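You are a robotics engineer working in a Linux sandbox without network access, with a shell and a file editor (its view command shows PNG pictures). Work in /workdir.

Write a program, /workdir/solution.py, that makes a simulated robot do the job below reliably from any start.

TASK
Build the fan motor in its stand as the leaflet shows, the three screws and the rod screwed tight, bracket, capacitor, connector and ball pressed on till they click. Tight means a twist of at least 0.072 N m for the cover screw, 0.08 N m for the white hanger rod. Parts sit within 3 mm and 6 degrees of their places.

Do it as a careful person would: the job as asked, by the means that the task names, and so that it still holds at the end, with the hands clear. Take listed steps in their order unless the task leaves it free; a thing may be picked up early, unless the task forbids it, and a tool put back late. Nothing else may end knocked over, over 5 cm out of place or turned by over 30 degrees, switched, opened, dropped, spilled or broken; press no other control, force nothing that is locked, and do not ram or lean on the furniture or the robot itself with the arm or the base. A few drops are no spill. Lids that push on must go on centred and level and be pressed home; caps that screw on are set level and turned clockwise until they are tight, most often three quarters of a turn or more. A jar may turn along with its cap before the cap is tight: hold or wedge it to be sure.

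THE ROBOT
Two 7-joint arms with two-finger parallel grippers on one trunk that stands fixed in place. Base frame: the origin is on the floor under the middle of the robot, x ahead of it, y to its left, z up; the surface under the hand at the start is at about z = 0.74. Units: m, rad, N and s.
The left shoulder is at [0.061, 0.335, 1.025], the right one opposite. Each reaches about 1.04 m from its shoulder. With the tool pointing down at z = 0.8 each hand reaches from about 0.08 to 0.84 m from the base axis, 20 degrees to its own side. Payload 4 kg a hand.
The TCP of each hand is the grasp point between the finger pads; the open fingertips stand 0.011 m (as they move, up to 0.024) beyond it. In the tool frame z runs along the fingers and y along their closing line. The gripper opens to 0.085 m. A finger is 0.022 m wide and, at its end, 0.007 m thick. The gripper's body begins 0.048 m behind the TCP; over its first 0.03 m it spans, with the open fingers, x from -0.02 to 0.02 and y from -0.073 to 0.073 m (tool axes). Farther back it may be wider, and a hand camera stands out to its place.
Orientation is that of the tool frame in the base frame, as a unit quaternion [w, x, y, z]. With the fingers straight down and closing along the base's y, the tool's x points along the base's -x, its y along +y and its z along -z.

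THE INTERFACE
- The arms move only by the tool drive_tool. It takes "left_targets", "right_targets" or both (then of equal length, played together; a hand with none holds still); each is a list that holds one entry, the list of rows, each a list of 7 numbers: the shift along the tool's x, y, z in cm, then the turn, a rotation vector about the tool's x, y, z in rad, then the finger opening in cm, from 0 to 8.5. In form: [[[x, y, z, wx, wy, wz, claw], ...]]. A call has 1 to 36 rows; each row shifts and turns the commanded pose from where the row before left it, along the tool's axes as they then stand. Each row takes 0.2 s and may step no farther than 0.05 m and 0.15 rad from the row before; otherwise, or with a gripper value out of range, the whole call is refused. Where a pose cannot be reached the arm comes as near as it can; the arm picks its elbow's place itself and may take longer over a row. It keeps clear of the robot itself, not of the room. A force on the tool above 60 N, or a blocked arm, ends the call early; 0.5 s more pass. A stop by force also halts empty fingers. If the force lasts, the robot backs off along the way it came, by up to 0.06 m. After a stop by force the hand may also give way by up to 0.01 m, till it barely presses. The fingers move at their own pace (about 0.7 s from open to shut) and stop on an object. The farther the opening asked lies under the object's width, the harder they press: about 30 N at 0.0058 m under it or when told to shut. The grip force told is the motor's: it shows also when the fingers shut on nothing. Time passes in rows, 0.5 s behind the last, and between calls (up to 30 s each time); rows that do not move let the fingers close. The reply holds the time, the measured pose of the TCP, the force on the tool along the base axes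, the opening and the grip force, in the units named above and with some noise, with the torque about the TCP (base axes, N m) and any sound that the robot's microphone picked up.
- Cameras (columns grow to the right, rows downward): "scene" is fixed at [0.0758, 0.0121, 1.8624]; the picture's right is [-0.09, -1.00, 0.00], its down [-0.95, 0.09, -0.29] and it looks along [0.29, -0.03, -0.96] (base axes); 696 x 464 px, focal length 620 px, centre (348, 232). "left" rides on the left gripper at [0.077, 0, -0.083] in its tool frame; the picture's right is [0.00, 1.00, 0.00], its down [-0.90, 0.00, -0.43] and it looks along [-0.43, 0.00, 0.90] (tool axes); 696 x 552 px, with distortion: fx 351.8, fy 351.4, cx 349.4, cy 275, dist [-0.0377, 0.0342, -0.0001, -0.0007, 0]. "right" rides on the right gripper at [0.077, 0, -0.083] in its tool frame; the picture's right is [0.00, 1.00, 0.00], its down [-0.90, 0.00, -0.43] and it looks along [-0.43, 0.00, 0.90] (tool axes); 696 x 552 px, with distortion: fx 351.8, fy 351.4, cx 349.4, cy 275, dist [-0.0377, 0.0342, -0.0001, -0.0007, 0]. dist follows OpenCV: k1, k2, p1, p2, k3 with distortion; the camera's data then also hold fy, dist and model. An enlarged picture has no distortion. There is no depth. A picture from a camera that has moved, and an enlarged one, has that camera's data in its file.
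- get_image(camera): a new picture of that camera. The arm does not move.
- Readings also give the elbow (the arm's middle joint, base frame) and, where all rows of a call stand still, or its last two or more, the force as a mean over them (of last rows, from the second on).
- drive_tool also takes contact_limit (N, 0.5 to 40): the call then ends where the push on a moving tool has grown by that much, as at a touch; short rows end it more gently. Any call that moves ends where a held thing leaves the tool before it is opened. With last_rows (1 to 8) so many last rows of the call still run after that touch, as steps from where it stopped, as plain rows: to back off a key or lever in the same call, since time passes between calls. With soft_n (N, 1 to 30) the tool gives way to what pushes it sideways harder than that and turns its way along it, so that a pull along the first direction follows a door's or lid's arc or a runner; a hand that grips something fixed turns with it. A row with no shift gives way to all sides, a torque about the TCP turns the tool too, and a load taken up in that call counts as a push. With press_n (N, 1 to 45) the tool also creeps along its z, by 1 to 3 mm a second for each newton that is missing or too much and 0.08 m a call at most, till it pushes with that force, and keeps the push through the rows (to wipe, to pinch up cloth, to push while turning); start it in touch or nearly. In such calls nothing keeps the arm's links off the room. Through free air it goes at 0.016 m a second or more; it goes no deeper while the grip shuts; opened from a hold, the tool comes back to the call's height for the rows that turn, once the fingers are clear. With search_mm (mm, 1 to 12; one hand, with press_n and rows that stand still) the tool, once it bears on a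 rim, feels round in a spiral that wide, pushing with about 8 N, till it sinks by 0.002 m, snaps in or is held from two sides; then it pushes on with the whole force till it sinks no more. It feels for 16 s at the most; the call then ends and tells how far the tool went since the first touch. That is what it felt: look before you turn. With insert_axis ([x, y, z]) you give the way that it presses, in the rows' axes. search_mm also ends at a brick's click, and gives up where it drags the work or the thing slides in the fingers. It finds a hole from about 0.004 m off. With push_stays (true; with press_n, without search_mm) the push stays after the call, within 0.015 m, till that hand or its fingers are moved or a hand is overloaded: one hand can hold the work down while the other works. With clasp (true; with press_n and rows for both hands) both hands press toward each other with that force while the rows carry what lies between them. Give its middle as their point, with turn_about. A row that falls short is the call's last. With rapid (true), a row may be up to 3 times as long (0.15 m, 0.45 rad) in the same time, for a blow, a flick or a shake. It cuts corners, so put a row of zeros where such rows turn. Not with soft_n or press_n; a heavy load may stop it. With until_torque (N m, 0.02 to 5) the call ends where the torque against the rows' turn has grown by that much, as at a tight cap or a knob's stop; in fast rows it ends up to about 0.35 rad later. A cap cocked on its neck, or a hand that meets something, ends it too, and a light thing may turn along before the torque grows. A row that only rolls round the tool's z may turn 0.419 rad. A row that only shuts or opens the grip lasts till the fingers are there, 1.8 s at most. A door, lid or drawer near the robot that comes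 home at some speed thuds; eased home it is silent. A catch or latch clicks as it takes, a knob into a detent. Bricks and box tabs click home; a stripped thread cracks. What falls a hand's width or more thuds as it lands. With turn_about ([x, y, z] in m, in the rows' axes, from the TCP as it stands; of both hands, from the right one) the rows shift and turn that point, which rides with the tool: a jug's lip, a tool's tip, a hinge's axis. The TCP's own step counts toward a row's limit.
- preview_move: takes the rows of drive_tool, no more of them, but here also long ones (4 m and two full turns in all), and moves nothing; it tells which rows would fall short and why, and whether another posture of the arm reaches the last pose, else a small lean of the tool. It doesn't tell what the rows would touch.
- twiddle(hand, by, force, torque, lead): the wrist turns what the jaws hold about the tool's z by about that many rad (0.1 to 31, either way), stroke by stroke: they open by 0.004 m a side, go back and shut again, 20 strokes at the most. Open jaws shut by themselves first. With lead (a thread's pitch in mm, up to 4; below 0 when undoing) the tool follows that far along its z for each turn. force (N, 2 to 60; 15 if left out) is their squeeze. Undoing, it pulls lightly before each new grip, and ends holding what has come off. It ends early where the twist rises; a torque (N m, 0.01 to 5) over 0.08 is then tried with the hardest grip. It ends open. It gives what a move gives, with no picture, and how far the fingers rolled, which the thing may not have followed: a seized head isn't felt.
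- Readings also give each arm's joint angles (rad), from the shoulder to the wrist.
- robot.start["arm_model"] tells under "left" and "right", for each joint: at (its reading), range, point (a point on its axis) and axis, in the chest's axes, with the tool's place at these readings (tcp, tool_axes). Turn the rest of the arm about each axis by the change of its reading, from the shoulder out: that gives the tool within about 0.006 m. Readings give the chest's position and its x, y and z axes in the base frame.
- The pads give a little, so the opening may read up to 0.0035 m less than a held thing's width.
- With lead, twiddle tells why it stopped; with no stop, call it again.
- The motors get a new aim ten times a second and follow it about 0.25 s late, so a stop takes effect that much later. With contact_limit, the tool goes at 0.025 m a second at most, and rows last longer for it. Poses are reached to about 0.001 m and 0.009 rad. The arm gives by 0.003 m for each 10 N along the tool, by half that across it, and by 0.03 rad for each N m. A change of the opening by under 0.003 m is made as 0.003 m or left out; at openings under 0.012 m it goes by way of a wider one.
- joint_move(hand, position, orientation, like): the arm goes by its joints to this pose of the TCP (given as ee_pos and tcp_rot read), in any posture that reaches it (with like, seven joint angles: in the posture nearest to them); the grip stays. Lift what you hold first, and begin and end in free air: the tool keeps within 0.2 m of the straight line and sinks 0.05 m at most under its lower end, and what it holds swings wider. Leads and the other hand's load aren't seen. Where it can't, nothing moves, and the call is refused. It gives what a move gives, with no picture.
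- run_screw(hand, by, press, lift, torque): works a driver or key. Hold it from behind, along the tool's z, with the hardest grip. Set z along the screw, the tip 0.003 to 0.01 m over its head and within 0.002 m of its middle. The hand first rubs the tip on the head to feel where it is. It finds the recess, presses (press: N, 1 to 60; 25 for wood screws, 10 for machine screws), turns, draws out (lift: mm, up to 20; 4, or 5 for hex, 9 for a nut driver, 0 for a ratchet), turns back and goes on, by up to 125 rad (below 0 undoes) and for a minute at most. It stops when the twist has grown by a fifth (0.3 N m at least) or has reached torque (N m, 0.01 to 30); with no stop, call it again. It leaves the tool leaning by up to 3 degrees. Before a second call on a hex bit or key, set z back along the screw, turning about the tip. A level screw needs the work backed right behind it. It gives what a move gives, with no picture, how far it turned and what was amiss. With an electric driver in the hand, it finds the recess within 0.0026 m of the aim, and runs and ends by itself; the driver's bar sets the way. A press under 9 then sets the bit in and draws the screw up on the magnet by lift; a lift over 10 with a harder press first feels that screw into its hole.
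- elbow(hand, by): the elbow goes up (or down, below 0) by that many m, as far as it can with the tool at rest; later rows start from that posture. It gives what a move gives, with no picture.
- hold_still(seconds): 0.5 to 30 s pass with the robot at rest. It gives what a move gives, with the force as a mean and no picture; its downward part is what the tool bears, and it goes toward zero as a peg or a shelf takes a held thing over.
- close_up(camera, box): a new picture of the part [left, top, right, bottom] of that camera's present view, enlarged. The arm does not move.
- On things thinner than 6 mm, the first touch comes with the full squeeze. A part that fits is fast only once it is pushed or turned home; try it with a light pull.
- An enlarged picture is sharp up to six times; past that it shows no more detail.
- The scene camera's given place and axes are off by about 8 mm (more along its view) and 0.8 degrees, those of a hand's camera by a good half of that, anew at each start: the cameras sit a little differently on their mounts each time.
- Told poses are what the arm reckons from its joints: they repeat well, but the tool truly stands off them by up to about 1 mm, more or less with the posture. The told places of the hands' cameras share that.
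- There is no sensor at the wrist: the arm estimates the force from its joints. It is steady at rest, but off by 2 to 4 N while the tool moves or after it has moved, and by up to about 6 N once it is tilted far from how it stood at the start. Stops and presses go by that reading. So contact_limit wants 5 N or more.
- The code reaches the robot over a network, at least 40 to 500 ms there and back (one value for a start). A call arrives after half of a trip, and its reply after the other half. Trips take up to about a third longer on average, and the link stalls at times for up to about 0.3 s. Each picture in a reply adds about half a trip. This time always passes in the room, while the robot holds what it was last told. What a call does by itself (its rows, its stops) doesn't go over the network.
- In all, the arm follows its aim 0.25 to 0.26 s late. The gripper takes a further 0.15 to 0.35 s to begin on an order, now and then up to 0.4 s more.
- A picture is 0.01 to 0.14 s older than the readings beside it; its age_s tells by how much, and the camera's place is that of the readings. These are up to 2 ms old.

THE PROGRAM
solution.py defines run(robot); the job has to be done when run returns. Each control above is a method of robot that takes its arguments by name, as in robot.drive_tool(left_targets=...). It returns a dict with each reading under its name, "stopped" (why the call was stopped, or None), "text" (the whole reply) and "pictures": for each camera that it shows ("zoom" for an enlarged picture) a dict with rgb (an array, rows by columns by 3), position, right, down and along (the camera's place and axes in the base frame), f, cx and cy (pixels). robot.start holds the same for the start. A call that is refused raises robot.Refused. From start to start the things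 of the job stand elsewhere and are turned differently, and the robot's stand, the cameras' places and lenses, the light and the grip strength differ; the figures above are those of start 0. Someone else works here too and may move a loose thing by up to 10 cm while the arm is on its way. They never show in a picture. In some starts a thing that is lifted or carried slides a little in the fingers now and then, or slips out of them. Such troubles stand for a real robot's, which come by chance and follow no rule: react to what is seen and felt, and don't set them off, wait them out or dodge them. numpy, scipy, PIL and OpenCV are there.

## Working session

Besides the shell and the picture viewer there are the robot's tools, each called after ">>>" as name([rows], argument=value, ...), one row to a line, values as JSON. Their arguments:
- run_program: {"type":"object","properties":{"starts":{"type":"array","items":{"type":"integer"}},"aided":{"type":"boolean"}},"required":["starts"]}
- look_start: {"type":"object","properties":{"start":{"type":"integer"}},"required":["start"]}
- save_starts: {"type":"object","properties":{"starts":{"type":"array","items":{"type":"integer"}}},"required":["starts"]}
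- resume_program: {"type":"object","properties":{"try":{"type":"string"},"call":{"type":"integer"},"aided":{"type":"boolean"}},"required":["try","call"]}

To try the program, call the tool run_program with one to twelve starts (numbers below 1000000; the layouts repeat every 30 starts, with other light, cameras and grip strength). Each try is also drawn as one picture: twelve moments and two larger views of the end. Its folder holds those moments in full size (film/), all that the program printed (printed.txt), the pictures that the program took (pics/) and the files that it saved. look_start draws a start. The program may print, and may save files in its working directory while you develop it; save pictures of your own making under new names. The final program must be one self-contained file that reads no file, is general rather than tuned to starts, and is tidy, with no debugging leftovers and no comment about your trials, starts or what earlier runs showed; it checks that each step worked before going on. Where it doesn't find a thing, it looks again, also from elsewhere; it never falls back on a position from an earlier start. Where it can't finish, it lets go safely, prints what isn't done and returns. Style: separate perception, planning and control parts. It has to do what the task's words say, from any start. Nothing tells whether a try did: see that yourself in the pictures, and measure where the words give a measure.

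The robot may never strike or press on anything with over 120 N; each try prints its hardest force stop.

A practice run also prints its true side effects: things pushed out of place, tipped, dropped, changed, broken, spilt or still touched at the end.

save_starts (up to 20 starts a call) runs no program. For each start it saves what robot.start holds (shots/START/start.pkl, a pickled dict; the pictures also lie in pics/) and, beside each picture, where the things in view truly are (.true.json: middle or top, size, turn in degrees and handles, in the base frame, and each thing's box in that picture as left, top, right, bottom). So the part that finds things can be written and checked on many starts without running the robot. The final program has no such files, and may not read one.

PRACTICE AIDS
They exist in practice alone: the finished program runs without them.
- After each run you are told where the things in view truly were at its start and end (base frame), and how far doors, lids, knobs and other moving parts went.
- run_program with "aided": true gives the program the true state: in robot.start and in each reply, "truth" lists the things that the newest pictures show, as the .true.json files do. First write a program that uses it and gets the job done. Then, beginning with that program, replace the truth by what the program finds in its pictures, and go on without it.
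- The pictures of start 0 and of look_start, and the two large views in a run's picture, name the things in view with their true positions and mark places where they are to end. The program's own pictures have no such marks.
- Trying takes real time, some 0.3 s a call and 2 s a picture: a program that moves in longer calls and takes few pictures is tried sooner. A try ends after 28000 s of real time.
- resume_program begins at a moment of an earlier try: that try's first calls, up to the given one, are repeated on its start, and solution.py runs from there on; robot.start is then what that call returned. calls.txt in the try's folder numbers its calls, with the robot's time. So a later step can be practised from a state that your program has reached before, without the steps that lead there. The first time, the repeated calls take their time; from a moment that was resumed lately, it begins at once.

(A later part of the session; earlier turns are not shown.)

```bash
cd /workdir; ls src dev; wc -l src/*.py; cat src/g_job.py
```

```text
dev:
ana0.py
arm1.py
arm2.py
base0.py
cal.pkl
cal0.py
cal1.py
cal2.py
cal3.py
calL.pkl
calR.pkl
close.py
col.py
dry.py
ev.py
exset.py
geo.py
harness.py
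jl.py
kin.py
lg
lib.py
m.py
mech.py
mk.sh
off.py
ov.py
pre2.py
prof.py
prof2.py
rad.py
raw.py
rect.py
resurvey.py
scenes
scr.py
show.py
stand.py
sub.py
surv.py
t_collect.py
x_twid.py
x_twist.py

src:
a_math.py
b_solids.py
c_parts.py
d_perception.py
e_planning.py
f_control.py
g_job.py
   123 src/a_math.py
   212 src/b_solids.py
   172 src/c_parts.py
   491 src/d_perception.py
   617 src/e_planning.py
   195 src/f_control.py
   700 src/g_job.py
  2510 total


# ======================================================================================
# Control: the job
# ======================================================================================

OVERTRAVEL = 8 * MM     # the arm gives, so it has to aim this far past a thing to feel it
MISSING = -3 * MM       # fingertips that get this far below a seated part's top have found no part
CALIBRATION_VIEWS = ((0, 0.28, 10), (0, 0.23, 32), (-1.2, 0.2, 12), (1.2, 0.2, 12),     # roll, distance, slant
                     (-0.7, 0.23, 26), (0.7, 0.23, 26), (0, 0.19, 14))
SEARCH = [0, 0] + [0.6 * MM * heading(k * np.pi / 2) for k in (0, 2, 1, 3)] + [1.3 * MM * heading(k + 0.5) for k in range(6)]


class Job:
    """Builds the motor."""

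    def __init__(self, robot):
        self.link, self.scene = Link(robot), Scene()
        self.hands = Hand(self.link, 'left'), Hand(self.link, 'right')
        self.post_hands(0.0, 0.36)
        self.steps, self.done = leaflet_steps(), []
        self.lost, self.mistaken = [], []       # parts that have gone astray; sightings that were not borne out
        self.setbacks = 0

    def whim(self, hand, tool):
        """A cost by chance for each way to hold a hand. It changes and grows with the setbacks in a step."""
        leanings = np.random.default_rng([self.setbacks, hand.side + 1]).uniform(-1, 1, (3, 3))
        return 0.25 * self.setbacks * (1 + np.sin(2 * np.sum(leanings * tool.R) + 3 * leanings[0, 0]))

    # ---- Getting about ----

    def other(self, hand):
        return self.hands[hand is self.hands[0]]

    def post_hands(self, middle, aside):
        """Gives the hands their places to wait, that far to both sides of a y."""
        for hand in self.hands:
            place = np.array([0.33, middle + aside * hand.side, WAITING_HEIGHT])
            hand.home = pointing_down(place, hand.arm.azimuth(place))
            self.other(hand).arm.neighbour = hand.arm.bones(hand.arm.posture(hand.home))

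    def by_nearness(self):
        return sorted(self.hands, key=lambda hand: length(hand.aim.p - self.scene.motor.p))

    def obstacles(self, hand):
        other = self.other(hand)
        return [*self.scene.things, other.body, other.forearm, *([other.carried] if other.load else [])]

    def travel(self, hand, goal, rest=0):
        if hand.twisted:
            place = np.array([0.33, hand.home.p[1] - 0.2 * hand.side, 1.12])
            with contextlib.suppress(Failure):
                self.rise(hand)
                hand.untwist(pointing_down(place, hand.arm.azimuth(place)))
        for pose in route(hand.arm, hand.aim, goal, hand.outline, self.obstacles(hand), self.scene.bench + BOARD_HEIGHT)[:-1]:
            hand.move(pose, tolerance=20 * MM)
        hand.move(goal, rest=rest)

    def rise(self, hand):
        """Takes a hand up far enough for a move by the joints."""
        hand.move(hand.arm.drawn_in(hand.aim.shifted(Z * max(1.12 - hand.aim.p[2], 0))), tolerance=0.1)

    def park(self, hand):
        """Sends a hand to its place; if no straight way leads there, up and then by the joints."""
        try:
            if length(hand.aim.p - hand.home.p) > 0.01:
                self.travel(hand, hand.home)
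        except Failure:
            self.rise(hand)
            hand.swing_to(hand.home)

    def look(self, hand, point, radius=0.06, distance=0.19, slant=12, bearing=None):
        self.park(self.other(hand))
        bearing = hand.arm.azimuth(point) if bearing is None else bearing
        self.travel(hand, plan_look(hand.arm, hand.outline, self.obstacles(hand), point, distance, slant * DEG, bearing), 2)
        return hand.picture(point, radius)

    def look_twice(self, hand, thing):
        """Two close views of a thing, at different slants."""
        size = thing.shape.size
        hand.spread()
        views = [self.look(hand, thing.middle, max(0.06, 1.2 * size), 0.17 + 1.3 * size, slant) for slant in (12, 32)]
        for view in views:
            view.explain(self.scene.near(thing.middle, 0.1, but=thing))
        return views

    # ---- Finding things ----

    def set_up(self):
        for hand in self.hands[::-1]:
            if self.scene.motor is None:
                hand.swing_to(hand.home)
        self.find_motor(self.hands[0])
        for hand in self.hands:
            self.calibrate(hand)
        self.scene.fixtures = [Thing(LEAFLET, self.scene.motor @ LEAFLET_PLACE)]
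        self.note(self.survey([step.shape for step in self.steps] + [STRIP, DRIVER]))

    def find_motor(self, hand):
        for x, y in (0.44, 0.1), (0.36, 0.1), (0.4, -0.1), (0.44, 0.3):
            spot = np.array([x, y, 1.12])
            self.travel(hand, leaning(pointing_down(spot, 0), np.pi, 0.3, spot), 2)
            stand = find_stand(hand.picture(np.array([x + 0.06, y - 0.02, BENCH_TOP]), 0.22), BENCH_TOP)
            if stand:
                return self.note_motor(upright([*stand.p[:2], BENCH_TOP + RIM_HEIGHT], stand.yaw))
        raise Failure('the stand is not to be seen')

    def note_motor(self, pose):
        self.scene.motor, self.scene.built['lower cover'] = pose, Thing(LOWER_COVER, pose)
        for hand in self.hands:
            hand.arm.wall = pose.p[1] - WALL_DISTANCE
        self.post_hands(pose.p[1], 0.51)

    def calibrate(self, hand):
        """Finds how the hand's camera sits, from four views of the stand that agree and a touch on its plate."""
        motor, sights = self.scene.motor, []
        for roll, distance, slant in CALIBRATION_VIEWS:
            with contextlib.suppress(Failure):
                view = self.look(hand, motor.p, 0.1, distance, slant, hand.arm.azimuth(motor.p) + roll)
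                stand = find_stand(view, self.scene.bench, (motor.p, 25 * MM))
                sights += [(view, stand)] if stand else []
            best = min(itertools.combinations(sights, 4), key=lambda some: calibrate(some)[2], default=sights)
            if len(best) == 4 and calibrate(best)[2] < 0.7 * MM:
                break
        if len(best) < 3:
            raise Failure(f'the {hand.name} camera does not make out the stand')
        plate = calibrate(best)[1] @ np.array([-0.09, 0, PLATE_HEIGHT - RIM_HEIGHT])
        hand.camera_error, seen, _ = calibrate(best, self.feel_height(hand, plate) + RIM_HEIGHT - PLATE_HEIGHT)
        hand.white = white_of(*best[0])
        if hand is self.hands[0]:
            self.note_motor(seen)
        else:
            hand.bias, hand.aim = hand.bias + motor.p - seen.p, hand.aim.shifted(motor.p - seen.p)

    def feel_height(self, hand, point):
        hand.set_claw(0)
        over = pointing_down(point + Z * 0.075, hand.arm.azimuth(point))
        self.travel(hand, over)
        hand.move(over.shifted(-Z * 0.035))
        self.sink(hand, over.shifted(-Z * 0.07))
        height = hand.pose.p[2] - finger_length(0) + 0.3 * MM
        hand.move(over)
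        hand.set_claw(0.06)
        return height

    def sink(self, hand, goal):
        """Goes down gently to the goal, or till the tool bears on something. Gives the way that was left."""
        for _ in range(4):
            before = hand.aim.p[2]
            touched = hand.feel(goal)
            self.check_load(hand)
            if not touched or before - hand.aim.p[2] < 1.2 * MM or hand.aim.p[2] - goal.p[2] < MM:
                break
        return hand.pose.p[2] - goal.p[2]

    def overview(self, hand, point, distance=0.345):
        """A view from high up, in a list; or an empty list where the hand cannot get to."""
        hand.spread()
        with contextlib.suppress(Failure):
            return [self.look(hand, np.r_[point[:2], self.scene.bench + BOARD_HEIGHT], 0.39 * distance, distance, 10)]
        return []

    def hand_for(self, point):
        return self.hands[int(point[1] < self.scene.motor.p[1])]

    def survey(self, shapes, xs=(-0.1, 0.11), ys=(0.19, 0.39)):
        """Looks over the bench on both sides of the stand for things of these shapes."""
        views = [view for hand in self.hands[::-1] for row, y in enumerate(ys) for x in (xs[::-1] if row % 2 else xs)
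                 for view in self.overview(hand, self.scene.motor.p + [x, y * hand.side, 0])]
        return self.recognise(views, shapes)

    def recognise(self, views, shapes):
        mistaken = [thing for thing in self.mistaken if thing.shape in shapes]
        return recognise(views, shapes, self.scene.motor, self.scene.things + mistaken)

    def note(self, things):
        for thing in things:
            (self.scene.fixtures if thing.shape in (STRIP, DRIVER) else self.scene.loose).append(thing)

    def search(self, shape, point=None):
        """Looks for a thing that is missing: first near the point where it was, then everywhere."""
        def nearby():
            hand = self.hand_for(point)
            return self.recognise(self.overview(hand, point, 0.36) + self.overview(hand, point, 0.23), [shape])

        def on_stand():
            hand, motor = self.by_nearness()[0], self.scene.motor
            hand.spread()
            views = [self.look(hand, motor.p, 0.11, 0.29, 16, hand.arm.azimuth(motor.p) + roll) for roll in (-1.3, 1.3)]
            return find_on_stand(views, shape, motor, self.scene.things + self.mistaken)

        everywhere = functools.partial(self.survey, [shape])
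        closely = functools.partial(self.survey, [shape], (-0.19, 0, 0.18), (0.07, 0.27, 0.47))
        if point is None:
            looks = closely, on_stand, everywhere
        elif self.scene.over_stand(point):
            looks = on_stand, nearby, everywhere, closely
        else:
            looks = nearby, everywhere, on_stand, closely
        for look in looks:
            found = look()
            if found:
                return self.note(found)
        self.mistaken.clear()

    def examine(self, hand, thing):
        """Measures a loose thing from close by. Gives it anew, with the ground that it rests on."""
        views, shape, bench = self.look_twice(hand, thing), thing.shape, self.scene.bench
        self.scene.loose.remove(thing)
        if self.scene.over_stand(thing.middle):
            seen, least, ground = perched(shape, thing.pose, views), FAIR_QUALITY, Level(bench + PLATE_HEIGHT)
        else:
            seen = measure(thing, views, bench, self.scene.things)
            least, ground = LEAST_QUALITY, seen and Ground(views[0], seen.middle, bench)
        if seen is None or seen.quality < least:
            self.search(shape, thing.middle)
            self.mistaken.append(thing)
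            raise Failure(f'the {shape.name} was not where it had been seen')
        seen = right_way_up(seen, views[0])
        if shape is UPPER_COVER:
            seen = Thing(shape, first_ear_ahead(seen.pose), seen.quality)
        self.scene.loose.append(seen)
        return seen, ground

    # ---- Taking things ----

    def fetch(self, step):
        """Gets the step's part into a hand that can put it in. Gives that hand."""
        for turn_ in range(5):
            thing = self.choose_part(step.shape)
            hand = self.hand_for(thing.middle)
            thing, ground = self.examine(hand, thing)
            awkward = thing.stance != UPRIGHT and turn_ == 0 and self.setbacks % 3 == 2
            grasp, purpose = self.choose_grasp(self.hands, thing, ground, step, awkward)
            if grasp and grasp.hand is not hand:
                hand = grasp.hand
                thing, ground = self.examine(hand, thing)
                grasp, purpose = self.choose_grasp([hand], thing, ground, step, awkward)
            if not grasp:
                self.drag(hand, thing, ground)
                continue
            self.pick(grasp, thing)
            if purpose == 'work':
                return hand
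            if purpose == 'pass':
                return self.pass_over(hand, step)
            self.lay_down(hand, step, purpose == 'right')
        raise Failure(f'the {step.shape.name} offers no hold')

    def choose_part(self, shape):
        """The loose part of that shape that is easiest to take."""
        if not any(thing.shape is shape for thing in self.scene.loose):
            strips = (thing.middle for thing in self.scene.fixtures if thing.shape is STRIP and shape is SCREW)
            self.search(shape, next(strips, None))
        things = [thing for thing in self.scene.loose if thing.shape is shape]
        if not things:
            raise Failure(f'no {shape.name} is to be found')
        things.sort(key=lambda thing: thing.pose.tilt - 20 * room(thing.skin, self.scene.near(thing.middle, 0.05, but=thing)))
        return things[self.setbacks // 3 % len(things)]

    def useful_grasp(self, hands, thing, ground, step):
        """A grasp with which to put the thing in, to pass it to the other hand or to right it; with that purpose."""
        def working(grasp):
            cost, tool = self.setting(grasp.hand, step, grasp.tool.inv() @ thing.pose, grasp.width, step.entry)
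            return cost if tool else None

        def passing(grasp):
            grips = taking_grips(thing.shape, thing.pose.inv() @ grasp.tool, grasp.width)
            return next((cost for cost, _, _ in grips), None)

        if thing.stance == UPRIGHT:
            purpose, sequel = 'work', working
        elif thing.stance == FALLEN and thing.shape is not SCREW:
            purpose, sequel = 'right', functools.partial(cost_of_righting, thing=thing)
        elif thing.shape is SCREW and overhangs(thing, ground):
            return None
        else:
            purpose, sequel = 'pass', passing
            _, grip, width = min(tool_poses(WORKING_HOLDS[thing.shape], Pose()), key=lambda option: option[0])
            hands = [hand for hand in hands if self.setting(self.other(hand), step, grip.inv(), width, step.entry)[1]]
        holds = USEFUL_HOLDS[thing.stance][thing.shape]
        grasp = plan_grasp(hands, thing, holds, self.scene, ground, sequel, self.whim)
        return grasp and (grasp, purpose)

    def choose_grasp(self, hands, thing, ground, step, awkward):
        """A useful grasp; or, if there is none or the thing has proved to lie awkwardly, one with which to shift it."""
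        choice = not awkward and self.useful_grasp(hands, thing, ground, step)
        if choice:
            return choice
        holds = SHIFTING_HOLDS.get((thing.shape, thing.stance), []) + USEFUL_HOLDS[thing.stance][thing.shape]
< truncated lines 353-451 >
        self.travel(hand, tool.shifted(Z * 0.03))
        self.sink(hand, tool.shifted(-Z * 12 * MM))
        self.scene.loose.append(hand.carried)
        self.let_go(hand)

    def let_go(self, hand):
        thing, width = hand.carried, hand.load.width
        hand.load = None
        hand.set_claw(width + 8 * MM)
        hand.move(above(hand.aim, thing), 15 * MM)

    # ---- Putting things in ----

    def setting(self, hand, step, carried, width, slack, now=None):
        return plan_setting(hand.arm, carried, width + 8 * MM, seat_of(step, self.scene), self.scene.things,
                            rise_of(step), slack * MM, 1 if step.shape is UPPER_COVER else step.shape.turns, now)

    def aligned(self, hand, step, now):
        """The tool pose with the held part on its seat."""
        for slack in step.entry, step.drop:
            tool = self.setting(hand, step, hand.load.pose, hand.load.width, slack, now)[1]
            if tool:
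                return tool
        raise Failure(f'the {step.name} cannot be put in as it is held')

    def put_in(self, hand, step):
        """Lowers the held part onto its seat; where it does not enter, looks again and tries beside.
        Gives how far above its seat it has stopped."""
        rise, tool = rise_of(step), None
        for offset in SEARCH:
            tool = self.aligned(hand, step, tool)
            if length(tool.shifted(Z * rise).p - hand.aim.p) > 2 * MM:
                self.travel(hand, tool.shifted(Z * rise), 2)
            view = self.regard(hand)
            view.hands = [*view.hands, hand.carried]
            self.remeasure(step.mate, [view], np.array([*step.offset[:2], step.mouth]) * MM, 0.6 * step.shape.size + 6 * MM)
            tool = self.aligned(hand, step, tool)
            hand.move(tool.shifted(offset + Z * (depth_of(step) + 8 * MM)))
            height = self.lower(hand, step, tool.shifted(offset - Z * OVERTRAVEL))
            if height < step.drop * MM:
                return height
            hand.move(hand.aim.shifted(Z * (rise - height)), rest=2)
        raise Failure(f'the {step.name} does not go in')

    def lower(self, hand, step, goal):
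        """Lowers the held part, and wriggles it where it has entered but sticks. The collar may have to draw
        the shaft to the middle of the upper cover. Gives the height above the seat."""
        self.sink(hand, goal)
        for stir in 1.5 * MM, 2.5 * MM:
            height = self.height_over_seat(hand, step)
            if step.entry * MM < height < depth_of(step) - 3 * MM:
                centre = self.scene.built['upper cover'] if step.shape is COLLAR and height < 6 * MM else hand.carried
                hand.push(8, stirring(stir, (centre.pose.p - hand.carried.pose.p) * [1, 1, 0]))
                self.check_load(hand)
        return self.height_over_seat(hand, step)

    def height_over_seat(self, hand, step):
        return hand.carried.pose.p[2] - seat_of(step, self.scene).p[2]

    def remeasure(self, name, views, mouth=None, radius=0.0, sweep=6 * DEG):
        """Fits a part of the motor anew, and last by its edges round the mouth that another part is to enter."""
        thing = self.scene.built[name]
        for view in views:
            view.explain(self.scene.near(thing.middle, 0.1, but=thing))
        if thing.shape in (UPPER_COVER, BRACKET):
            pose = fit(thing.shape, turned_round(thing, views, sweep), views, MM, BUILT_IN)
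        else:
            pose = fit(thing.shape, thing.pose, views, 1.5 * MM, BUILT_IN)
        if radius:
            pose = fit(thing.shape.detail(mouth, radius), pose, views, 0.8 * MM, (0.3 * MM, 0.3 * MM) + BUILT_IN[2:5] + (1e-4,))
        self.scene.built[name] = Thing(thing.shape, pose)

    def press(self, hand, forces):
        """Pushes down, harder and harder, till something snaps or slides."""
        start = hand.pose.p[2]
        for force in forces:
            if not self.link.snapped and start - hand.pose.p[2] < 5 * MM:
                hand.push(force)

    def gauge(self, step, then=None, within=np.inf):
        """Feels with the fingertips how far a part stands above its seat; if asked, after doing something to it,
        provided it is there and within that height."""
        hand, tool, opening, rise = plan_push(self.by_nearness(), step, self.scene)
        self.park(self.other(hand))
        hand.set_claw(opening)
        self.travel(hand, tool.shifted(Z * rise))
        height = self.sink(hand, tool.shifted(-Z * OVERTRAVEL)) - OVERTRAVEL
        if then and MISSING < height < within:
            then(hand)
            hand.move(hand.aim.shifted(Z * 3 * MM))
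            height = self.sink(hand, tool.shifted(-Z * OVERTRAVEL)) - OVERTRAVEL
        hand.move(tool.shifted(Z * rise))
        return height

    def inspect(self, step):
        """Makes sure that a part is on its seat: by sight, and by touch where a doubt remains."""
        sure = self.scene.built[step.name].quality > 0
        views = self.look_twice(self.by_nearness()[0], self.scene.built[step.name])
        self.remeasure(step.name, views, sweep=60 * DEG)
        seated = looks_seated(self.scene.built[step.name], views)
        if step.shape in PUSHES and not (sure and seated):
            height = self.gauge(step, lambda hand: hand.push(10, stirring(MM)))
            if abs(height) > 2.2 * MM:
                self.unbuild(step, height)
        elif not seated:
            self.unbuild(step, 0.0)

    def square_cover(self, step):
        """Where the upper cover sits turned, pinches one of its ears together with the ear beneath it."""
        for allowed in 0.4 * DEG, DEG, 1.3 * DEG:
            self.inspect(step)
            twist = abs(wrap(self.scene.built[step.name].pose.yaw - self.scene.built[step.mate].pose.yaw, EAR_ANGLES[1]))
            if twist < allowed:
                return
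            if twist > 14 * DEG:
                break
            hand, tool = plan_squaring(self.by_nearness(), self.scene.built[step.mate].pose)
            self.park(self.other(hand))
            opening = EAR_WIDTH + 2 * twist * EAR_RADIUS + 14 * MM
            hand.set_claw(opening)
            self.travel(hand, tool.shifted(Z * 0.035))
            if self.sink(hand, tool) < 1.5 * MM:
                hand.set_claw(0)
                hand.set_claw(opening)
            hand.move(tool.shifted(Z * 0.035))
        self.unbuild(step, 0.0)

    def unbuild(self, step, height):
        """Takes note that a part is not on its seat after all, but at that height or missing."""
        thing = Thing(step.shape, self.scene.built.pop(step.name).pose.shifted(Z * height))
        (self.scene.loose if height > MISSING else self.lost).append(thing)
        raise Failure(f'the {step.name} is not on its seat')

    def snap_home(self, step):
        if not self.link.snapped:
            height = self.gauge(step, lambda hand: self.press(hand, (22, 32, 42)), step.entry * MM)
            if not (self.link.snapped or MISSING < height < MM):
                self.unbuild(step, height)

    # ---- Screwing ----

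    def tighten_screw(self, step):
        """Turns a screw till the pads slip round its head, which takes more twist than is asked for."""
        screw, height = self.scene.built[step.name].pose, self.gauge(step)
        if not MISSING < height < step.entry * MM:
            self.unbuild(step, height)
        hand, offset, first, middle, last = plan_screw_strokes(self.by_nearness(), screw, self.scene.motor)
        self.park(self.other(hand))
        hand.set_claw(16 * MM)
        look = functools.partial(self.look, hand, screw.p + Z * 0.02, 0.03, 0.16, 8, middle)
        for turns in [max(height + MM, 0) / SCREW_PITCH + 0.2] + [0.9] * 5:
            self.wind_screw(hand, functools.partial(screw_tool, screw, offset), first, last, turns)
            before = look()
            before.explain([self.scene.built[step.mate]])
            screw = screw_head(screw, before)
            held = self.nip_screw(hand, functools.partial(screw_tool, screw, 0.6 * offset), middle)
            if held and likeness(screw, before, look()) > 0.9 and self.gauge(step) < 1.2 * MM:
                return
            hand.set_claw(16 * MM)
        height = self.gauge(step)
        if not MISSING < height < 3 * MM:
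            self.unbuild(step, height)
        raise Failure(f'the {step.name} does not come tight')

    def wind_screw(self, hand, tool_at, first, last, turns):
        """Runs a screw down in long strokes, till the turns are made or the head slips from the pads."""
        forth = [tool_at(bearing, 0.3 * MM) for bearing in np.linspace(first, last, 11)]
        back = [tool_at(bearing, 3 * MM) for bearing in np.linspace(last, first, 9)]
        self.travel(hand, tool_at(first, 0.02))
        self.sink(hand, back[-1])
        for stroke in range(int(turns * 2 * np.pi / (first - last)) + 1):
            if hand.play([*back[:9 * (stroke > 0)], forth[0], 0.0, *forth[1:], 16 * MM], rapid=True):
                hand.set_claw(16 * MM)
                break
            hand.raise_elbow()
        hand.move(hand.aim.shifted(Z * 0.015))

    def nip_screw(self, hand, tool_at, middle):
        """An eighth of a turn with a deep grip. Tells whether the pads kept hold of the head."""
        stroke = [tool_at(middle + angle, -0.5 * MM) for angle in np.linspace(0.4, -0.4, 9)]
        self.travel(hand, stroke[0].shifted(Z * 0.015))
        self.sink(hand, stroke[0])
        hand.play([0.0, *stroke[1:]])
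        held = hand.opening > 7.8 * MM
        hand.set_claw(16 * MM)
        hand.move(hand.aim.shifted(Z * 0.015))
        return held

    def tighten_rod(self, step):
        rod, bracket = (self.scene.built[name].pose for name in (step.name, 'bracket'))
        tight = False
        for _ in range(4):
            height = self.gauge(step)
            if not MISSING < height < step.entry * MM:
                self.unbuild(step, height)
            if tight and height < 1.5 * MM:
                return
            turner, turning, holder, holding = plan_rod_turning(self.hands, rod, upright(bracket.p, self.scene.motor.yaw),
                                                                self.scene.things)
            self.park(turner)
            holder.set_claw(56 * MM)
            self.travel(holder, holding @ Pose(-Z * 0.05))
            holder.feel(holding, 10)
            holder.set_claw(0)
            tight = self.turn_rod(turner, turning, height)
            self.park(turner)
            holder.set_claw(56 * MM)
            holder.move(holding @ Pose(-Z * 0.05))
        raise Failure('the rod does not come tight')

    def turn_rod(self, hand, turning, height):
        """Runs the rod nearly down in long strokes, and then turns it till the twist rises. Tells whether it did."""
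        rolls = [turning @ upright((0, 0, 0), roll) for roll in np.linspace(-2.5, 2.5, 13)]
        advance = ROD_PITCH * 5 / (2 * np.pi)
        hand.set_claw(32 * MM)
        self.travel(hand, rolls[0].shifted(Z * 0.05))
        self.sink(hand, rolls[0])
        strokes = int((height - 0.6 * MM) / advance)
        for stroke in range(strokes):
            forth = [pose.shifted(-Z * advance * (stroke + k / 12)) for k, pose in enumerate(rolls)]
            back = [pose.shifted(-Z * advance * (stroke + 1)) for pose in rolls[::-1]]
            if hand.play([0.0, *forth[1:], 32 * MM, *back[1:7 if stroke == strokes - 1 else 13]], rapid=True):
                break
        tight = any(hand.twiddle(6.0, 0.15, ROD_PITCH) for _ in range(3))
        hand.set_claw(32 * MM)
        hand.move(hand.aim.shifted(Z * 0.06))
        return tight

    # ---- The steps ----

    def place(self, step):
        hand = self.fetch(step)
        self.link.snapped = False
        height = self.put_in(hand, step)
        if step.finish == 'snap':
            self.press(hand, (20, 30))
        self.scene.built[step.name] = Thing(step.shape, seat_of(step, self.scene), float(height < step.entry * MM))
        self.let_go(hand)

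    def recover(self, step):
        """Gets both hands free after something has failed, and finds what has been lost. A part that has
        slipped right over its seat may have fallen into place."""
        if any(hand.load for hand in self.hands):
            self.link.act('hold_still', seconds=1.5)
        for hand in self.hands:
            dropped = hand.load and not hand.holds(hand.load.width) and hand.carried
            if dropped:
                hand.load, seat = None, seat_of(step, self.scene)
                if length((dropped.pose.p - seat.p)[:2]) < 5 * MM:
                    self.scene.built[step.name] = Thing(step.shape, seat, 0)
                else:
                    self.lost.append(dropped)
            if not hand.load and hand.opening > hand.claw + 2 * MM:
                hand.set_claw(hand.opening + 8 * MM)
            if dropped:
                hand.back_off(0.04)
        for hand in self.hands:
            if hand.load:
                self.lay_down(hand, step)
        while self.lost:
            thing = self.lost.pop()
            self.search(thing.shape, thing.middle)

    def work(self, step):
        finish = {'snap': self.snap_home, 'square': self.square_cover,
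                  'tighten screw': self.tighten_screw, 'tighten rod': self.tighten_rod}
        self.recover(step)
        if step.name == 'screw 1' and self.setbacks % 3 == 2:
            self.square_cover(self.done[-1])
        if step.name not in self.scene.built:
            self.place(step)
        if step.finish:
            finish[step.finish](step)
        if step.shape not in (SCREW, UPPER_COVER):
            self.inspect(step)

    def persist(self, name, action, most):
        """Tries an action till it works out."""
        for setbacks in range(most):
            self.setbacks = setbacks
            try:
                return action()
            except (Failure, ValueError, IndexError, cv2.error) as failure:
                print(f'{name}: {failure}')
        raise Failure(f'giving up at the {name}')

    def build(self):
        self.persist('first look', self.set_up, 3)
        for step in self.steps:
            self.link.snapped = False
            self.persist(step.name, functools.partial(self.work, step), 10)
            self.done.append(step)

    def withdraw(self):
        """Sets down what is still held, and takes both hands clear."""
        for hand in self.hands:
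            with contextlib.suppress(Failure):
                if hand.load:
                    self.sink(hand, hand.aim.shifted(Z * (self.scene.bench - hand.carried.skin[:, 2].min())))
                    self.let_go(hand)
            with contextlib.suppress(Failure):
                self.park(hand)


def run(robot):
    job = Job(robot)
    try:
        job.build()
    except Failure as failure:
        print(f'{failure}; not done: {", ".join(step.name for step in job.steps if step not in job.done)}')
    job.withdraw()
```

```bash
cd /workdir; sed -n 238,345p src/g_job.py; cat dev/harness.py; cat dev/mk.sh
```

```text
                grasp, purpose = self.choose_grasp([hand], thing, ground, step, awkward)
            if not grasp:
                self.drag(hand, thing, ground)
                continue
            self.pick(grasp, thing)
            if purpose == 'work':
                return hand
            if purpose == 'pass':
                return self.pass_over(hand, step)
            self.lay_down(hand, step, purpose == 'right')
        raise Failure(f'the {step.shape.name} offers no hold')

    def choose_part(self, shape):
        """The loose part of that shape that is easiest to take."""
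        if not any(thing.shape is shape for thing in self.scene.loose):
            strips = (thing.middle for thing in self.scene.fixtures if thing.shape is STRIP and shape is SCREW)
            self.search(shape, next(strips, None))
        things = [thing for thing in self.scene.loose if thing.shape is shape]
        if not things:
            raise Failure(f'no {shape.name} is to be found')
        things.sort(key=lambda thing: thing.pose.tilt - 20 * room(thing.skin, self.scene.near(thing.middle, 0.05, but=thing)))
        return things[self.setbacks // 3 % len(things)]

    def useful_grasp(self, hands, thing, ground, step):
        """A grasp with which to put the thing in, to pass it to the other hand or to right it; with that purpose."""
        def working(grasp):
            cost, tool = self.setting(grasp.hand, step, grasp.tool.inv() @ thing.pose, grasp.width, step.entry)
            return cost if tool else None

        def passing(grasp):
            grips = taking_grips(thing.shape, thing.pose.inv() @ grasp.tool, grasp.width)
            return next((cost for cost, _, _ in grips), None)

        if thing.stance == UPRIGHT:
            purpose, sequel = 'work', working
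        elif thing.stance == FALLEN and thing.shape is not SCREW:
            purpose, sequel = 'right', functools.partial(cost_of_righting, thing=thing)
        elif thing.shape is SCREW and overhangs(thing, ground):
            return None
        else:
            purpose, sequel = 'pass', passing
            _, grip, width = min(tool_poses(WORKING_HOLDS[thing.shape], Pose()), key=lambda option: option[0])
            hands = [hand for hand in hands if self.setting(self.other(hand), step, grip.inv(), width, step.entry)[1]]
        holds = USEFUL_HOLDS[thing.stance][thing.shape]
        grasp = plan_grasp(hands, thing, holds, self.scene, ground, sequel, self.whim)
        return grasp and (grasp, purpose)

    def choose_grasp(self, hands, thing, ground, step, awkward):
        """A useful grasp; or, if there is none or the thing has proved to lie awkwardly, one with which to shift it."""
        choice = not awkward and self.useful_grasp(hands, thing, ground, step)
        if choice:
            return choice
        holds = SHIFTING_HOLDS.get((thing.shape, thing.stance), []) + USEFUL_HOLDS[thing.stance][thing.shape]
        return plan_grasp(hands, thing, holds, self.scene, ground, lambda _: 0, self.whim), 'shift'

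    def drag(self, hand, thing, ground):
        """Draws a thing out from between its neighbours, under the fingertips."""
        tool, way = plan_drag(hand, thing, self.scene, ground, self.whim)
        hand.set_claw(0)
        self.travel(hand, tool.shifted(Z * 0.035))
        self.sink(hand, tool.shifted(-Z * OVERTRAVEL))
        hand.push(5, np.linspace(0 * Z, way, 13))
        hand.move(hand.aim.shifted(Z * 0.035))
        self.scene.loose.remove(thing)
        self.scene.loose.append(Thing(thing.shape, thing.pose.shifted(way / 2)))

    def pick(self, grasp, thing):
        hand, tool, width, opening = grasp
        over = above(tool, thing)
        hand.set_claw(opening)
        self.travel(hand, over, 2)
        view = hand.picture(thing.middle, max(0.05, 1.2 * thing.shape.size))
        view.explain(self.scene.near(thing.middle, 0.1, but=thing))
        seen = fit(thing.shape, thing.pose, [view], 1.5 * MM, LEVEL)
        if view.edge_score(thing.shape, seen)[0] < 0.15 or length(seen.p - thing.pose.p) > 3 * MM:
            raise Failure(f'the {thing.shape.name} has moved')
        to_the_floor = tool.p[2] - finger_length(width) - thing.skin[:, 2].min() < 1.2 * MM
        beyond = 3 * MM * to_the_floor
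        if self.sink(hand, tool.shifted(-Z * beyond)) > beyond + 2.5 * MM:
            hand.move(over)
            raise Failure(f'the fingers met something at the {thing.shape.name}')
        hand.set_claw(0)
        if not hand.holds(width):
            hand.set_claw(opening)
            hand.move(over)
            raise Failure(f'the fingers missed the {thing.shape.name}')
        slip = (hand.pose.inv() @ tool.p) * [1, 0, not to_the_floor]
        hand.load = Load(thing.shape, (tool.inv() @ thing.pose).shifted(slip), width, thing.footing.inv() @ thing.pose)
        self.scene.loose.remove(thing)
        hand.move(over, 15 * MM)
        self.check_load(hand)

    def check_load(self, hand):
        if hand.load and not hand.holds(hand.load.width):
            raise Failure(f'the {hand.load.shape.name} has slipped from the fingers')

    def regard(self, hand):
        """Finds how the held part sits in the fingers, with the other hand's camera looking on from the side.
        Gives the view of the holding hand."""
        part, watcher, views = hand.carried, self.other(hand), []
        radius = max(0.045, 1.15 * part.shape.size)
        watcher.spread()
        with contextlib.suppress(Failure):
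            beside = plan_side_look(watcher.arm, watcher.outline, self.obstacles(watcher), part, hand.body, hand.arm)
            self.travel(watcher, beside, 2)
            views.append(watcher.picture(part.middle, radius, [hand.body]))
        self.park(watcher)
        views.insert(0, hand.picture(part.pose.p, radius))


# ---------------- development harness (not part of the final program) ----------------
import pickle, time, traceback, os, glob
np.set_printoptions(precision=1, suppress=True, linewidth=200)
DEV = dict(skip=[], until=None)
#OPTIONS
class Spy:
    def __init__(s, robot): s.r = robot; s.start = robot.start; s.Refused = robot.Refused; s.truth = None; s.calls = 0; s.clock = robot.start.get('clock', 0); s.hist = []
    def __getattr__(s, n):
        def f(**k):
            s.calls += 1
            r = getattr(s.r, n)(**k)
            if r.get('truth'): s.truth = r['truth']['things'] if isinstance(r['truth'], dict) else r['truth']
            s.clock = r.get('clock', s.clock)
            if n != 'close_up': pickle.dump((s.calls, n, k, {x: y for x, y in r.items() if x.startswith(('left', 'right'))}), JOINTS); JOINTS.flush()
            extra = [l for l in r['text'].split('\n') if l.startswith('heard')]
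            if r.get('stopped') and 'as much as was asked' not in r['stopped']: extra.append(r['stopped'][:170])
            if n == 'twiddle': extra += [l for l in r['text'].split('\n') if l.startswith(('fingers rolled', 'strokes', 'stopped'))]
            if n == 'elbow': extra.append('elbow')
            if extra: log('!!', n, extra)
            return r
        return f
SPY = None; LOG = open('log.txt', 'w'); PICS = []
def log(*a):
    LOG.write('%4d %5.0f ' % (SPY.calls, SPY.clock) + ' '.join(('%.2f' % x if isinstance(x, (float, np.floating)) else str(x)) for x in a) + '\n'); LOG.flush()
class V(np.ndarray):
    def __str__(s): return '(' + ' '.join('%.1f' % x for x in np.ravel(s)) + ')'
    __format__ = lambda s, f: str(s)
def mm(p): return np.round(np.asarray(p) * 1e3, 1).view(V)
def deg(p): return 'tilt %.1f yaw %.1f' % (p.tilt / DEG, p.yaw / DEG)
REC = open('rec.pkl', 'wb'); JOINTS = open('joints.pkl', 'wb')
def overlay(tag, view, *things):
    pickle.dump(dict(tag=tag, at=SPY.calls, call=view.call, camera=(view.camera.p, view.camera.R), white=view.white, things=[(s.name, p.p, p.R) for s, p in things], blinds=[(t.shape.name, t.pose.p, t.pose.R, getattr(t.shape, 'opening', 0)) for t in view.blinds], truth=SPY.truth), REC); REC.flush()
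    im = np.ascontiguousarray(view.rgb[:, :, ::-1]).astype(np.uint8)
    for (shape, pose), col in zip(things, [(0, 0, 255), (0, 255, 0), (255, 0, 0)] * 9):
        for u in view.project(view.outline(shape, pose)[0]): cv2.circle(im, (int(np.clip(u[0], -999, 2999) * 16), int(np.clip(u[1], -999, 2999) * 16)), 14, col, -1, cv2.LINE_AA, 4)
    cv2.putText(im, '%d %s' % (SPY.calls, tag), (4, 24), 0, 0.8, (0, 255, 255), 2)
    os.makedirs('ov', exist_ok=True); PICS.append(0); cv2.imwrite('ov/%04d_%03d_%s.jpg' % (SPY.calls, len(PICS), tag.replace(' ', '_')), im)
def truth_of(thing):
    key = thing.shape.name.split()[-1]
    c = [o for o in SPY.truth or [] if key in o['name']]
    if not c: return ''
    o = min(c, key=lambda o: np.linalg.norm(np.array(o['centre']) - thing.middle))
    return 'truth d%s t%s y%s' % (mm(thing.middle - o['centre']), o['tilt'], o['yaw'])
def after(owner, name, hook):
    d = owner if isinstance(owner, dict) else None
    old = d[name] if d else getattr(owner, name)
    def new(*a, **k):
        r = old(*a, **k)
        try: hook(r, *a, **k)
        except Exception: log('hook', name, traceback.format_exc()[-300:])
        return r
    d.__setitem__(name, new) if d else setattr(owner, name, new)
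G = globals(); LAST = {}
after(G, 'gripper_shape', lambda r, o: setattr(r, 'opening', o))
after(Job, 'look_twice', lambda r, *a: LAST.update(views=r))
def _cal(r, job, hand): log('calibrated', hand.name, mm(hand.camera_error.p), mm(turn_vector(hand.camera_error.R)), 'motor', mm(job.scene.motor.p), deg(job.scene.motor), 'bias', mm(hand.bias), 'miss', LAST['miss'] * 1e3, 'n', LAST['n'], 'white', hand.white * 100)
after(G, 'calibrate', lambda r, v, *a: LAST.update(miss=r[2], n=len(v)))
after(Job, 'calibrate', _cal)
def _rec(r, views, shapes, *a):
    log('recognised', len(r), 'of', len(shapes), ' '.join('%s %.2f %d,%d;' % (t.shape.name, t.quality, *(t.middle[:2] * 1e3)) for t in r))
    if len(r) < len(shapes) or len(shapes) < 3:
        for v in views[:8]: v.explain([]); overlay('survey', v, *[(t.shape, t.pose) for t in r])
after(G, 'recognise', _rec)
def _ex(r, job, hand, thing):
    log('examined', hand.name, thing.shape.name, 'q', r[0].quality, mm(r[0].middle), deg(r[0].pose), 'moved', mm(r[0].middle - thing.middle), truth_of(r[0]))
    for v in LAST['views']: overlay('examine', v, (thing.shape, r[0].pose))
after(Job, 'examine', _ex)
def _cg(r, job, hands, thing, *a):
    g = r[0]
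    if not g: return log('no grasp')
    c = thing.footing.inv() @ g.tool
    log('grasp', r[1], g.hand.name, 'in footing', mm(c.p), 'lean %.0f' % (angle_between(c.axis, -Z) / DEG), 'tilt %.0f' % (angle_between(g.tool.axis, -Z) / DEG), 'roll %.0f' % (g.hand.arm.roll(g.tool) / DEG), 'open', mm(g.opening))
after(Job, 'choose_grasp', _cg)
def _fit(r, shape, pose, views, reach=0, leeway=None, axes=None):
    if sys._getframe(2).f_code.co_name == 'pick':
        log('hover', mm(r.p - pose.p), 'edge', views[0].edge_score(shape, r)[0]); overlay('hover', views[0], (shape, r))
    if sys._getframe(2).f_code.co_name == 'fitted' and sys._getframe(3).f_code.co_name == 'inspect': LAST['seen'] = r
import sys
after(G, 'fit', _fit)
after(Job, 'pick', lambda r, job, g, t: log('picked', 'opening', mm(g.hand.opening), 'in hand', mm(g.hand.load.pose.p), 'grip', float(g.hand.reading('gripper_force'))))
after(Job, 'sink', lambda r, job, h, d: log('  sank', h.name, 'left', mm(r), 'at', mm(h.pose.p), 'F', h.reading('force')))
after(Hand, 'picture', lambda r, *a: setattr(r, 'call', SPY.calls))
def _mv(r, h, *a, **k):
    if DEV.get('moves'): log('    moved', h.name, mm(h.aim.p), 'res', mm(h.pose.p - h.aim.p), mm(turn_vector(h.pose.R @ h.aim.R.T)))
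after(Hand, 'move', _mv); after(Hand, 'feel', _mv); after(Hand, 'swing_to', _mv)
def _hp(r, thing, tool, views):
    LAST['hviews'] = views; LAST['hedges'] = [round(float(v.edge_score(thing.shape, r)[0]), 2) for v in views]
after(G, 'held_pose', _hp)
_regard = Job.regard
def regard(job, hand):
    old = hand.load.pose; before = hand.carried; r = _regard(job, hand); new = hand.load.pose; s = LAST['spot']; V = LAST['hviews']
    log('  regard', hand.load.shape.name, 'shift', mm(new @ hand.load.shape.middle - old @ hand.load.shape.middle), 'turn %.1f' % (turn_vector(new.R @ old.R.T)[1] / DEG), 'edges', LAST['hedges'],
        'spot', mm((s.middle - before.middle) @ hand.pose.R), (turn_vector(s.pose.R @ before.pose.R.T) @ hand.pose.R / DEG).view(globals()['V']), 'q', float(s.quality),
        'eye %s' % ('%.0f' % (wrap(bearing_of(V[1].camera.p - before.middle) - lean_and_bearing(hand.pose)[1]) / DEG) if len(V) > 1 else None), truth_of(hand.carried))
    for v in V: overlay('regard', v, (hand.load.shape, hand.carried.pose)); 
    pickle.dump(dict(tag='held', at=SPY.calls, tool=(hand.pose.p, hand.pose.R), before=(before.shape.name, before.pose.p, before.pose.R)), REC)
    return r
Job.regard = regard
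_rem = Job.remeasure
def remeasure(job, name, views, *a, **k):
    old = job.scene.built[name]; _rem(job, name, views, *a, **k); new = job.scene.built[name]
    if sys._getframe(1).f_code.co_name != 'inspect': log('  remeasured', name, mm(new.pose.p - old.pose.p), deg(new.pose), 'edges', [round(float(v.edge_score(new.shape, new.pose)[0]), 2) for v in views])
    for v in views: overlay('mate ' + name, v, (new.shape, new.pose))
Job.remeasure = remeasure
def _spot(r, shape, guess, views, *a):
    LAST['spot'] = r
    if sys._getframe(2).f_code.co_name == 'held_pose': return
    log('  spotted', mm(r.pose.p - guess.p), turn_vector(r.pose.R @ guess.R.T) / DEG, [round(float(v.edge_score(shape, r.pose)[0]), 2) for v in views], truth_of(r))
    for v in views: overlay('spot', v, (shape, r.pose))
after(G, 'spot', _spot)
after(Job, 'lower', lambda r, *a: log('  over seat', mm(r)))
after(Job, 'lay_down', lambda r, job, *a: log('laid down', mm(job.scene.loose[-1].middle), deg(job.scene.loose[-1].pose)))
after(Hand, 'follow', lambda r, h, g, *a: r or log('  MISSED aim', h.name, mm(g.p), mm(h.pose.p - g.p), h.reading('joint angles')))
after(Hand, 'push', lambda r, h, f, s=(): log('  pushed', f, len(s) and (mm(s[1]), mm(s[-1])), mm(h.pose.p), 'F', h.reading('force'), h.link.snapped))
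after(Job, 'gauge', lambda r, job, step, *a: log('  gauged', mm(r)))
def peek(h):
    if not DEV.get('peek'): return ''
    h.picture(h.pose @ (Z * 0.024), 0.03); c = [o for o in SPY.truth or [] if o['name'] in ('cover screw', 'white hanger rod')]
    return [(o['centre'], o['yaw']) for o in c if length(np.array(o['centre'][:2]) - h.pose.p[:2]) < 0.015]
after(Hand, 'twiddle', lambda r, h, *a: log('  twiddled', r, a, mm(h.pose.p), 'bearing %.0f' % (lean_and_bearing(h.pose)[1] / DEG), mm(h.opening), peek(h)))
after(Job, 'nip_screw', lambda r, job, h, *a: log('  nipped', r, peek(h)))
def _lk(r, s, a, b): log('  likeness', float(r)); overlay('head', a, (SCREW, s)); overlay('head', b)
after(G, 'likeness', _lk)
after(Job, 'wind_screw', lambda r, job, h, t, f, l, turns: log('  wound', turns, 'first %.0f last %.0f' % (f / DEG, l / DEG), peek(h)))
after(Job, 'drag', lambda r, job, *a: log('dragged', mm(job.scene.loose[-1].middle)))
after(Hand, 'swing_to', lambda r, h, *a: log('  swung', h.name, mm(h.pose.p), h.reading('joint angles')))
after(Job, 'pass_over', lambda r, *a: log('passed; in hand', mm(r.load.pose.p), 'opening', mm(r.opening)))
def _ins(r, job, step):
    t = job.scene.built[step.name]; V = LAST['views']; s = fit(step.shape, t.pose, V, 2 * MM); e = lambda p: [round(float(v.edge_score(step.shape, p)[0]), 2) for v in V]
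    log('inspect', step.name, 'miss', mm(t.pose.p - seat_of(step, job.scene).p), e(t.pose), 'free', mm(s.p - t.pose.p), 'tilt %.1f' % (s.tilt / DEG), e(s), 'yaw %.1f' % (t.pose.yaw / DEG), truth_of(t))
after(Job, 'inspect', _ins)
_print = print
def print(*a): log('PRINT', *a, '' if isinstance(sys.exc_info()[1], Failure) else traceback.format_exc()); _print(*a)
SHAPES = {s.name: s for s in list(G.values()) if isinstance(s, Shape)}
def freeze(job):
    th = lambda t: (t.shape.name, t.pose.p, t.pose.R, t.quality)
    sc = job.scene
    return dict(motor=(sc.motor.p, sc.motor.R), loose=[th(t) for t in sc.loose], fixtures=[th(t) for t in sc.fixtures], built={k: th(t) for k, t in sc.built.items()},
                hands=[(h.bias, h.camera_error.p, h.camera_error.R, h.white, h.aim.p, h.aim.R, h.claw) for h in job.hands], calls=SPY.calls, start={k: (v if k != 'pictures' else {n: dict(p, rgb=p['rgb'][:, :, :1] * 0) for n, p in v.items()}) for k, v in SPY.start.items()}, readings={k: v for k, v in job.link.readings.items() if k != 'pictures'})
def thaw(job, d):
    th = lambda x: Thing(SHAPES[x[0]], Pose(x[1], x[2]), x[3]); sc = job.scene
    job.note_motor(Pose(*d['motor'])); sc.loose = [th(x) for x in d['loose']]; sc.fixtures = [th(x) for x in d['fixtures']]; sc.built = {k: th(x) for k, x in d['built'].items()}
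    job.link.readings = d['readings']
    for h, x in zip(job.hands, d['hands']): h.bias = x[0]; h.camera_error = Pose(x[1], x[2]); h.white = x[3]; h.aim = Pose(x[4], x[5]); h.claw = x[6]
    if abs(NOW['clock'] - d['readings']['clock']) > 2:
        job.link.readings = NOW
        for h in job.hands: h.aim = h.pose; h.claw = h.opening
_work, _set_up, _run = Job.work, Job.set_up, run
STATE = None
def work(job, step):
    if STATE and step.name in STATE['built']: return
    if DEV['until'] == step.name: raise KeyboardInterrupt
    if job.setbacks: return _work(job, step)
    pickle.dump(freeze(job), open('state_%04d.pkl' % SPY.calls, 'wb'))
    log('=====', step.name, 'cpu %.0f' % time.process_time(), time.strftime('%H:%M'))
    return _work(job, step)
def set_up(job):
    if STATE: thaw(job, STATE); DEV.get('test', lambda job: 0)(job)
    else: _set_up(job)
Job.work, Job.set_up = work, set_up
def run(robot):
    global SPY, STATE, NOW
    SPY = Spy(robot); NOW = robot.start
    if robot.start.get('clock', 0) > 1:
        best = None
        for f in glob.glob('/workdir/runs/*_start%s/state_*.pkl' % os.getcwd().split('start')[-1].split('_')[0]):
            d = pickle.load(open(f, 'rb')); e = abs(d['readings']['clock'] - robot.start['clock']) + 1e4 * (d['readings']['clock'] > robot.start['clock'] + 2) + 1e6 * (DEV.get('run', '') not in f) + 1e1 * np.abs(np.array(d['readings']['left_ee_pos']) - robot.start['left_ee_pos']).max()
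            if best is None or e < best[0]: best = (e, f, d)
        STATE = best[2]; SPY.start = STATE['start']; SPY.calls = STATE['calls']; log('resumed', best[:2])
    try: _run(SPY)
    except KeyboardInterrupt: pass
    except Exception: log(traceback.format_exc()); _print(traceback.format_exc()[-600:])
    log('end cpu %.0f' % time.process_time())
#!/bin/bash
# usage: mk.sh ['python options']
cd /workdir; cat src/*.py > /tmp/sol.py; python3 - "$1" <<'P'
import sys
open('/workdir/solution.py','w').write(open('/tmp/sol.py').read()+open('/workdir/dev/harness.py').read().replace('#OPTIONS',sys.argv[1]))
P
python3 -m pyflakes solution.py 2>/dev/null | head; python3 -c "import ast;ast.parse(open('/workdir/solution.py').read())"
```

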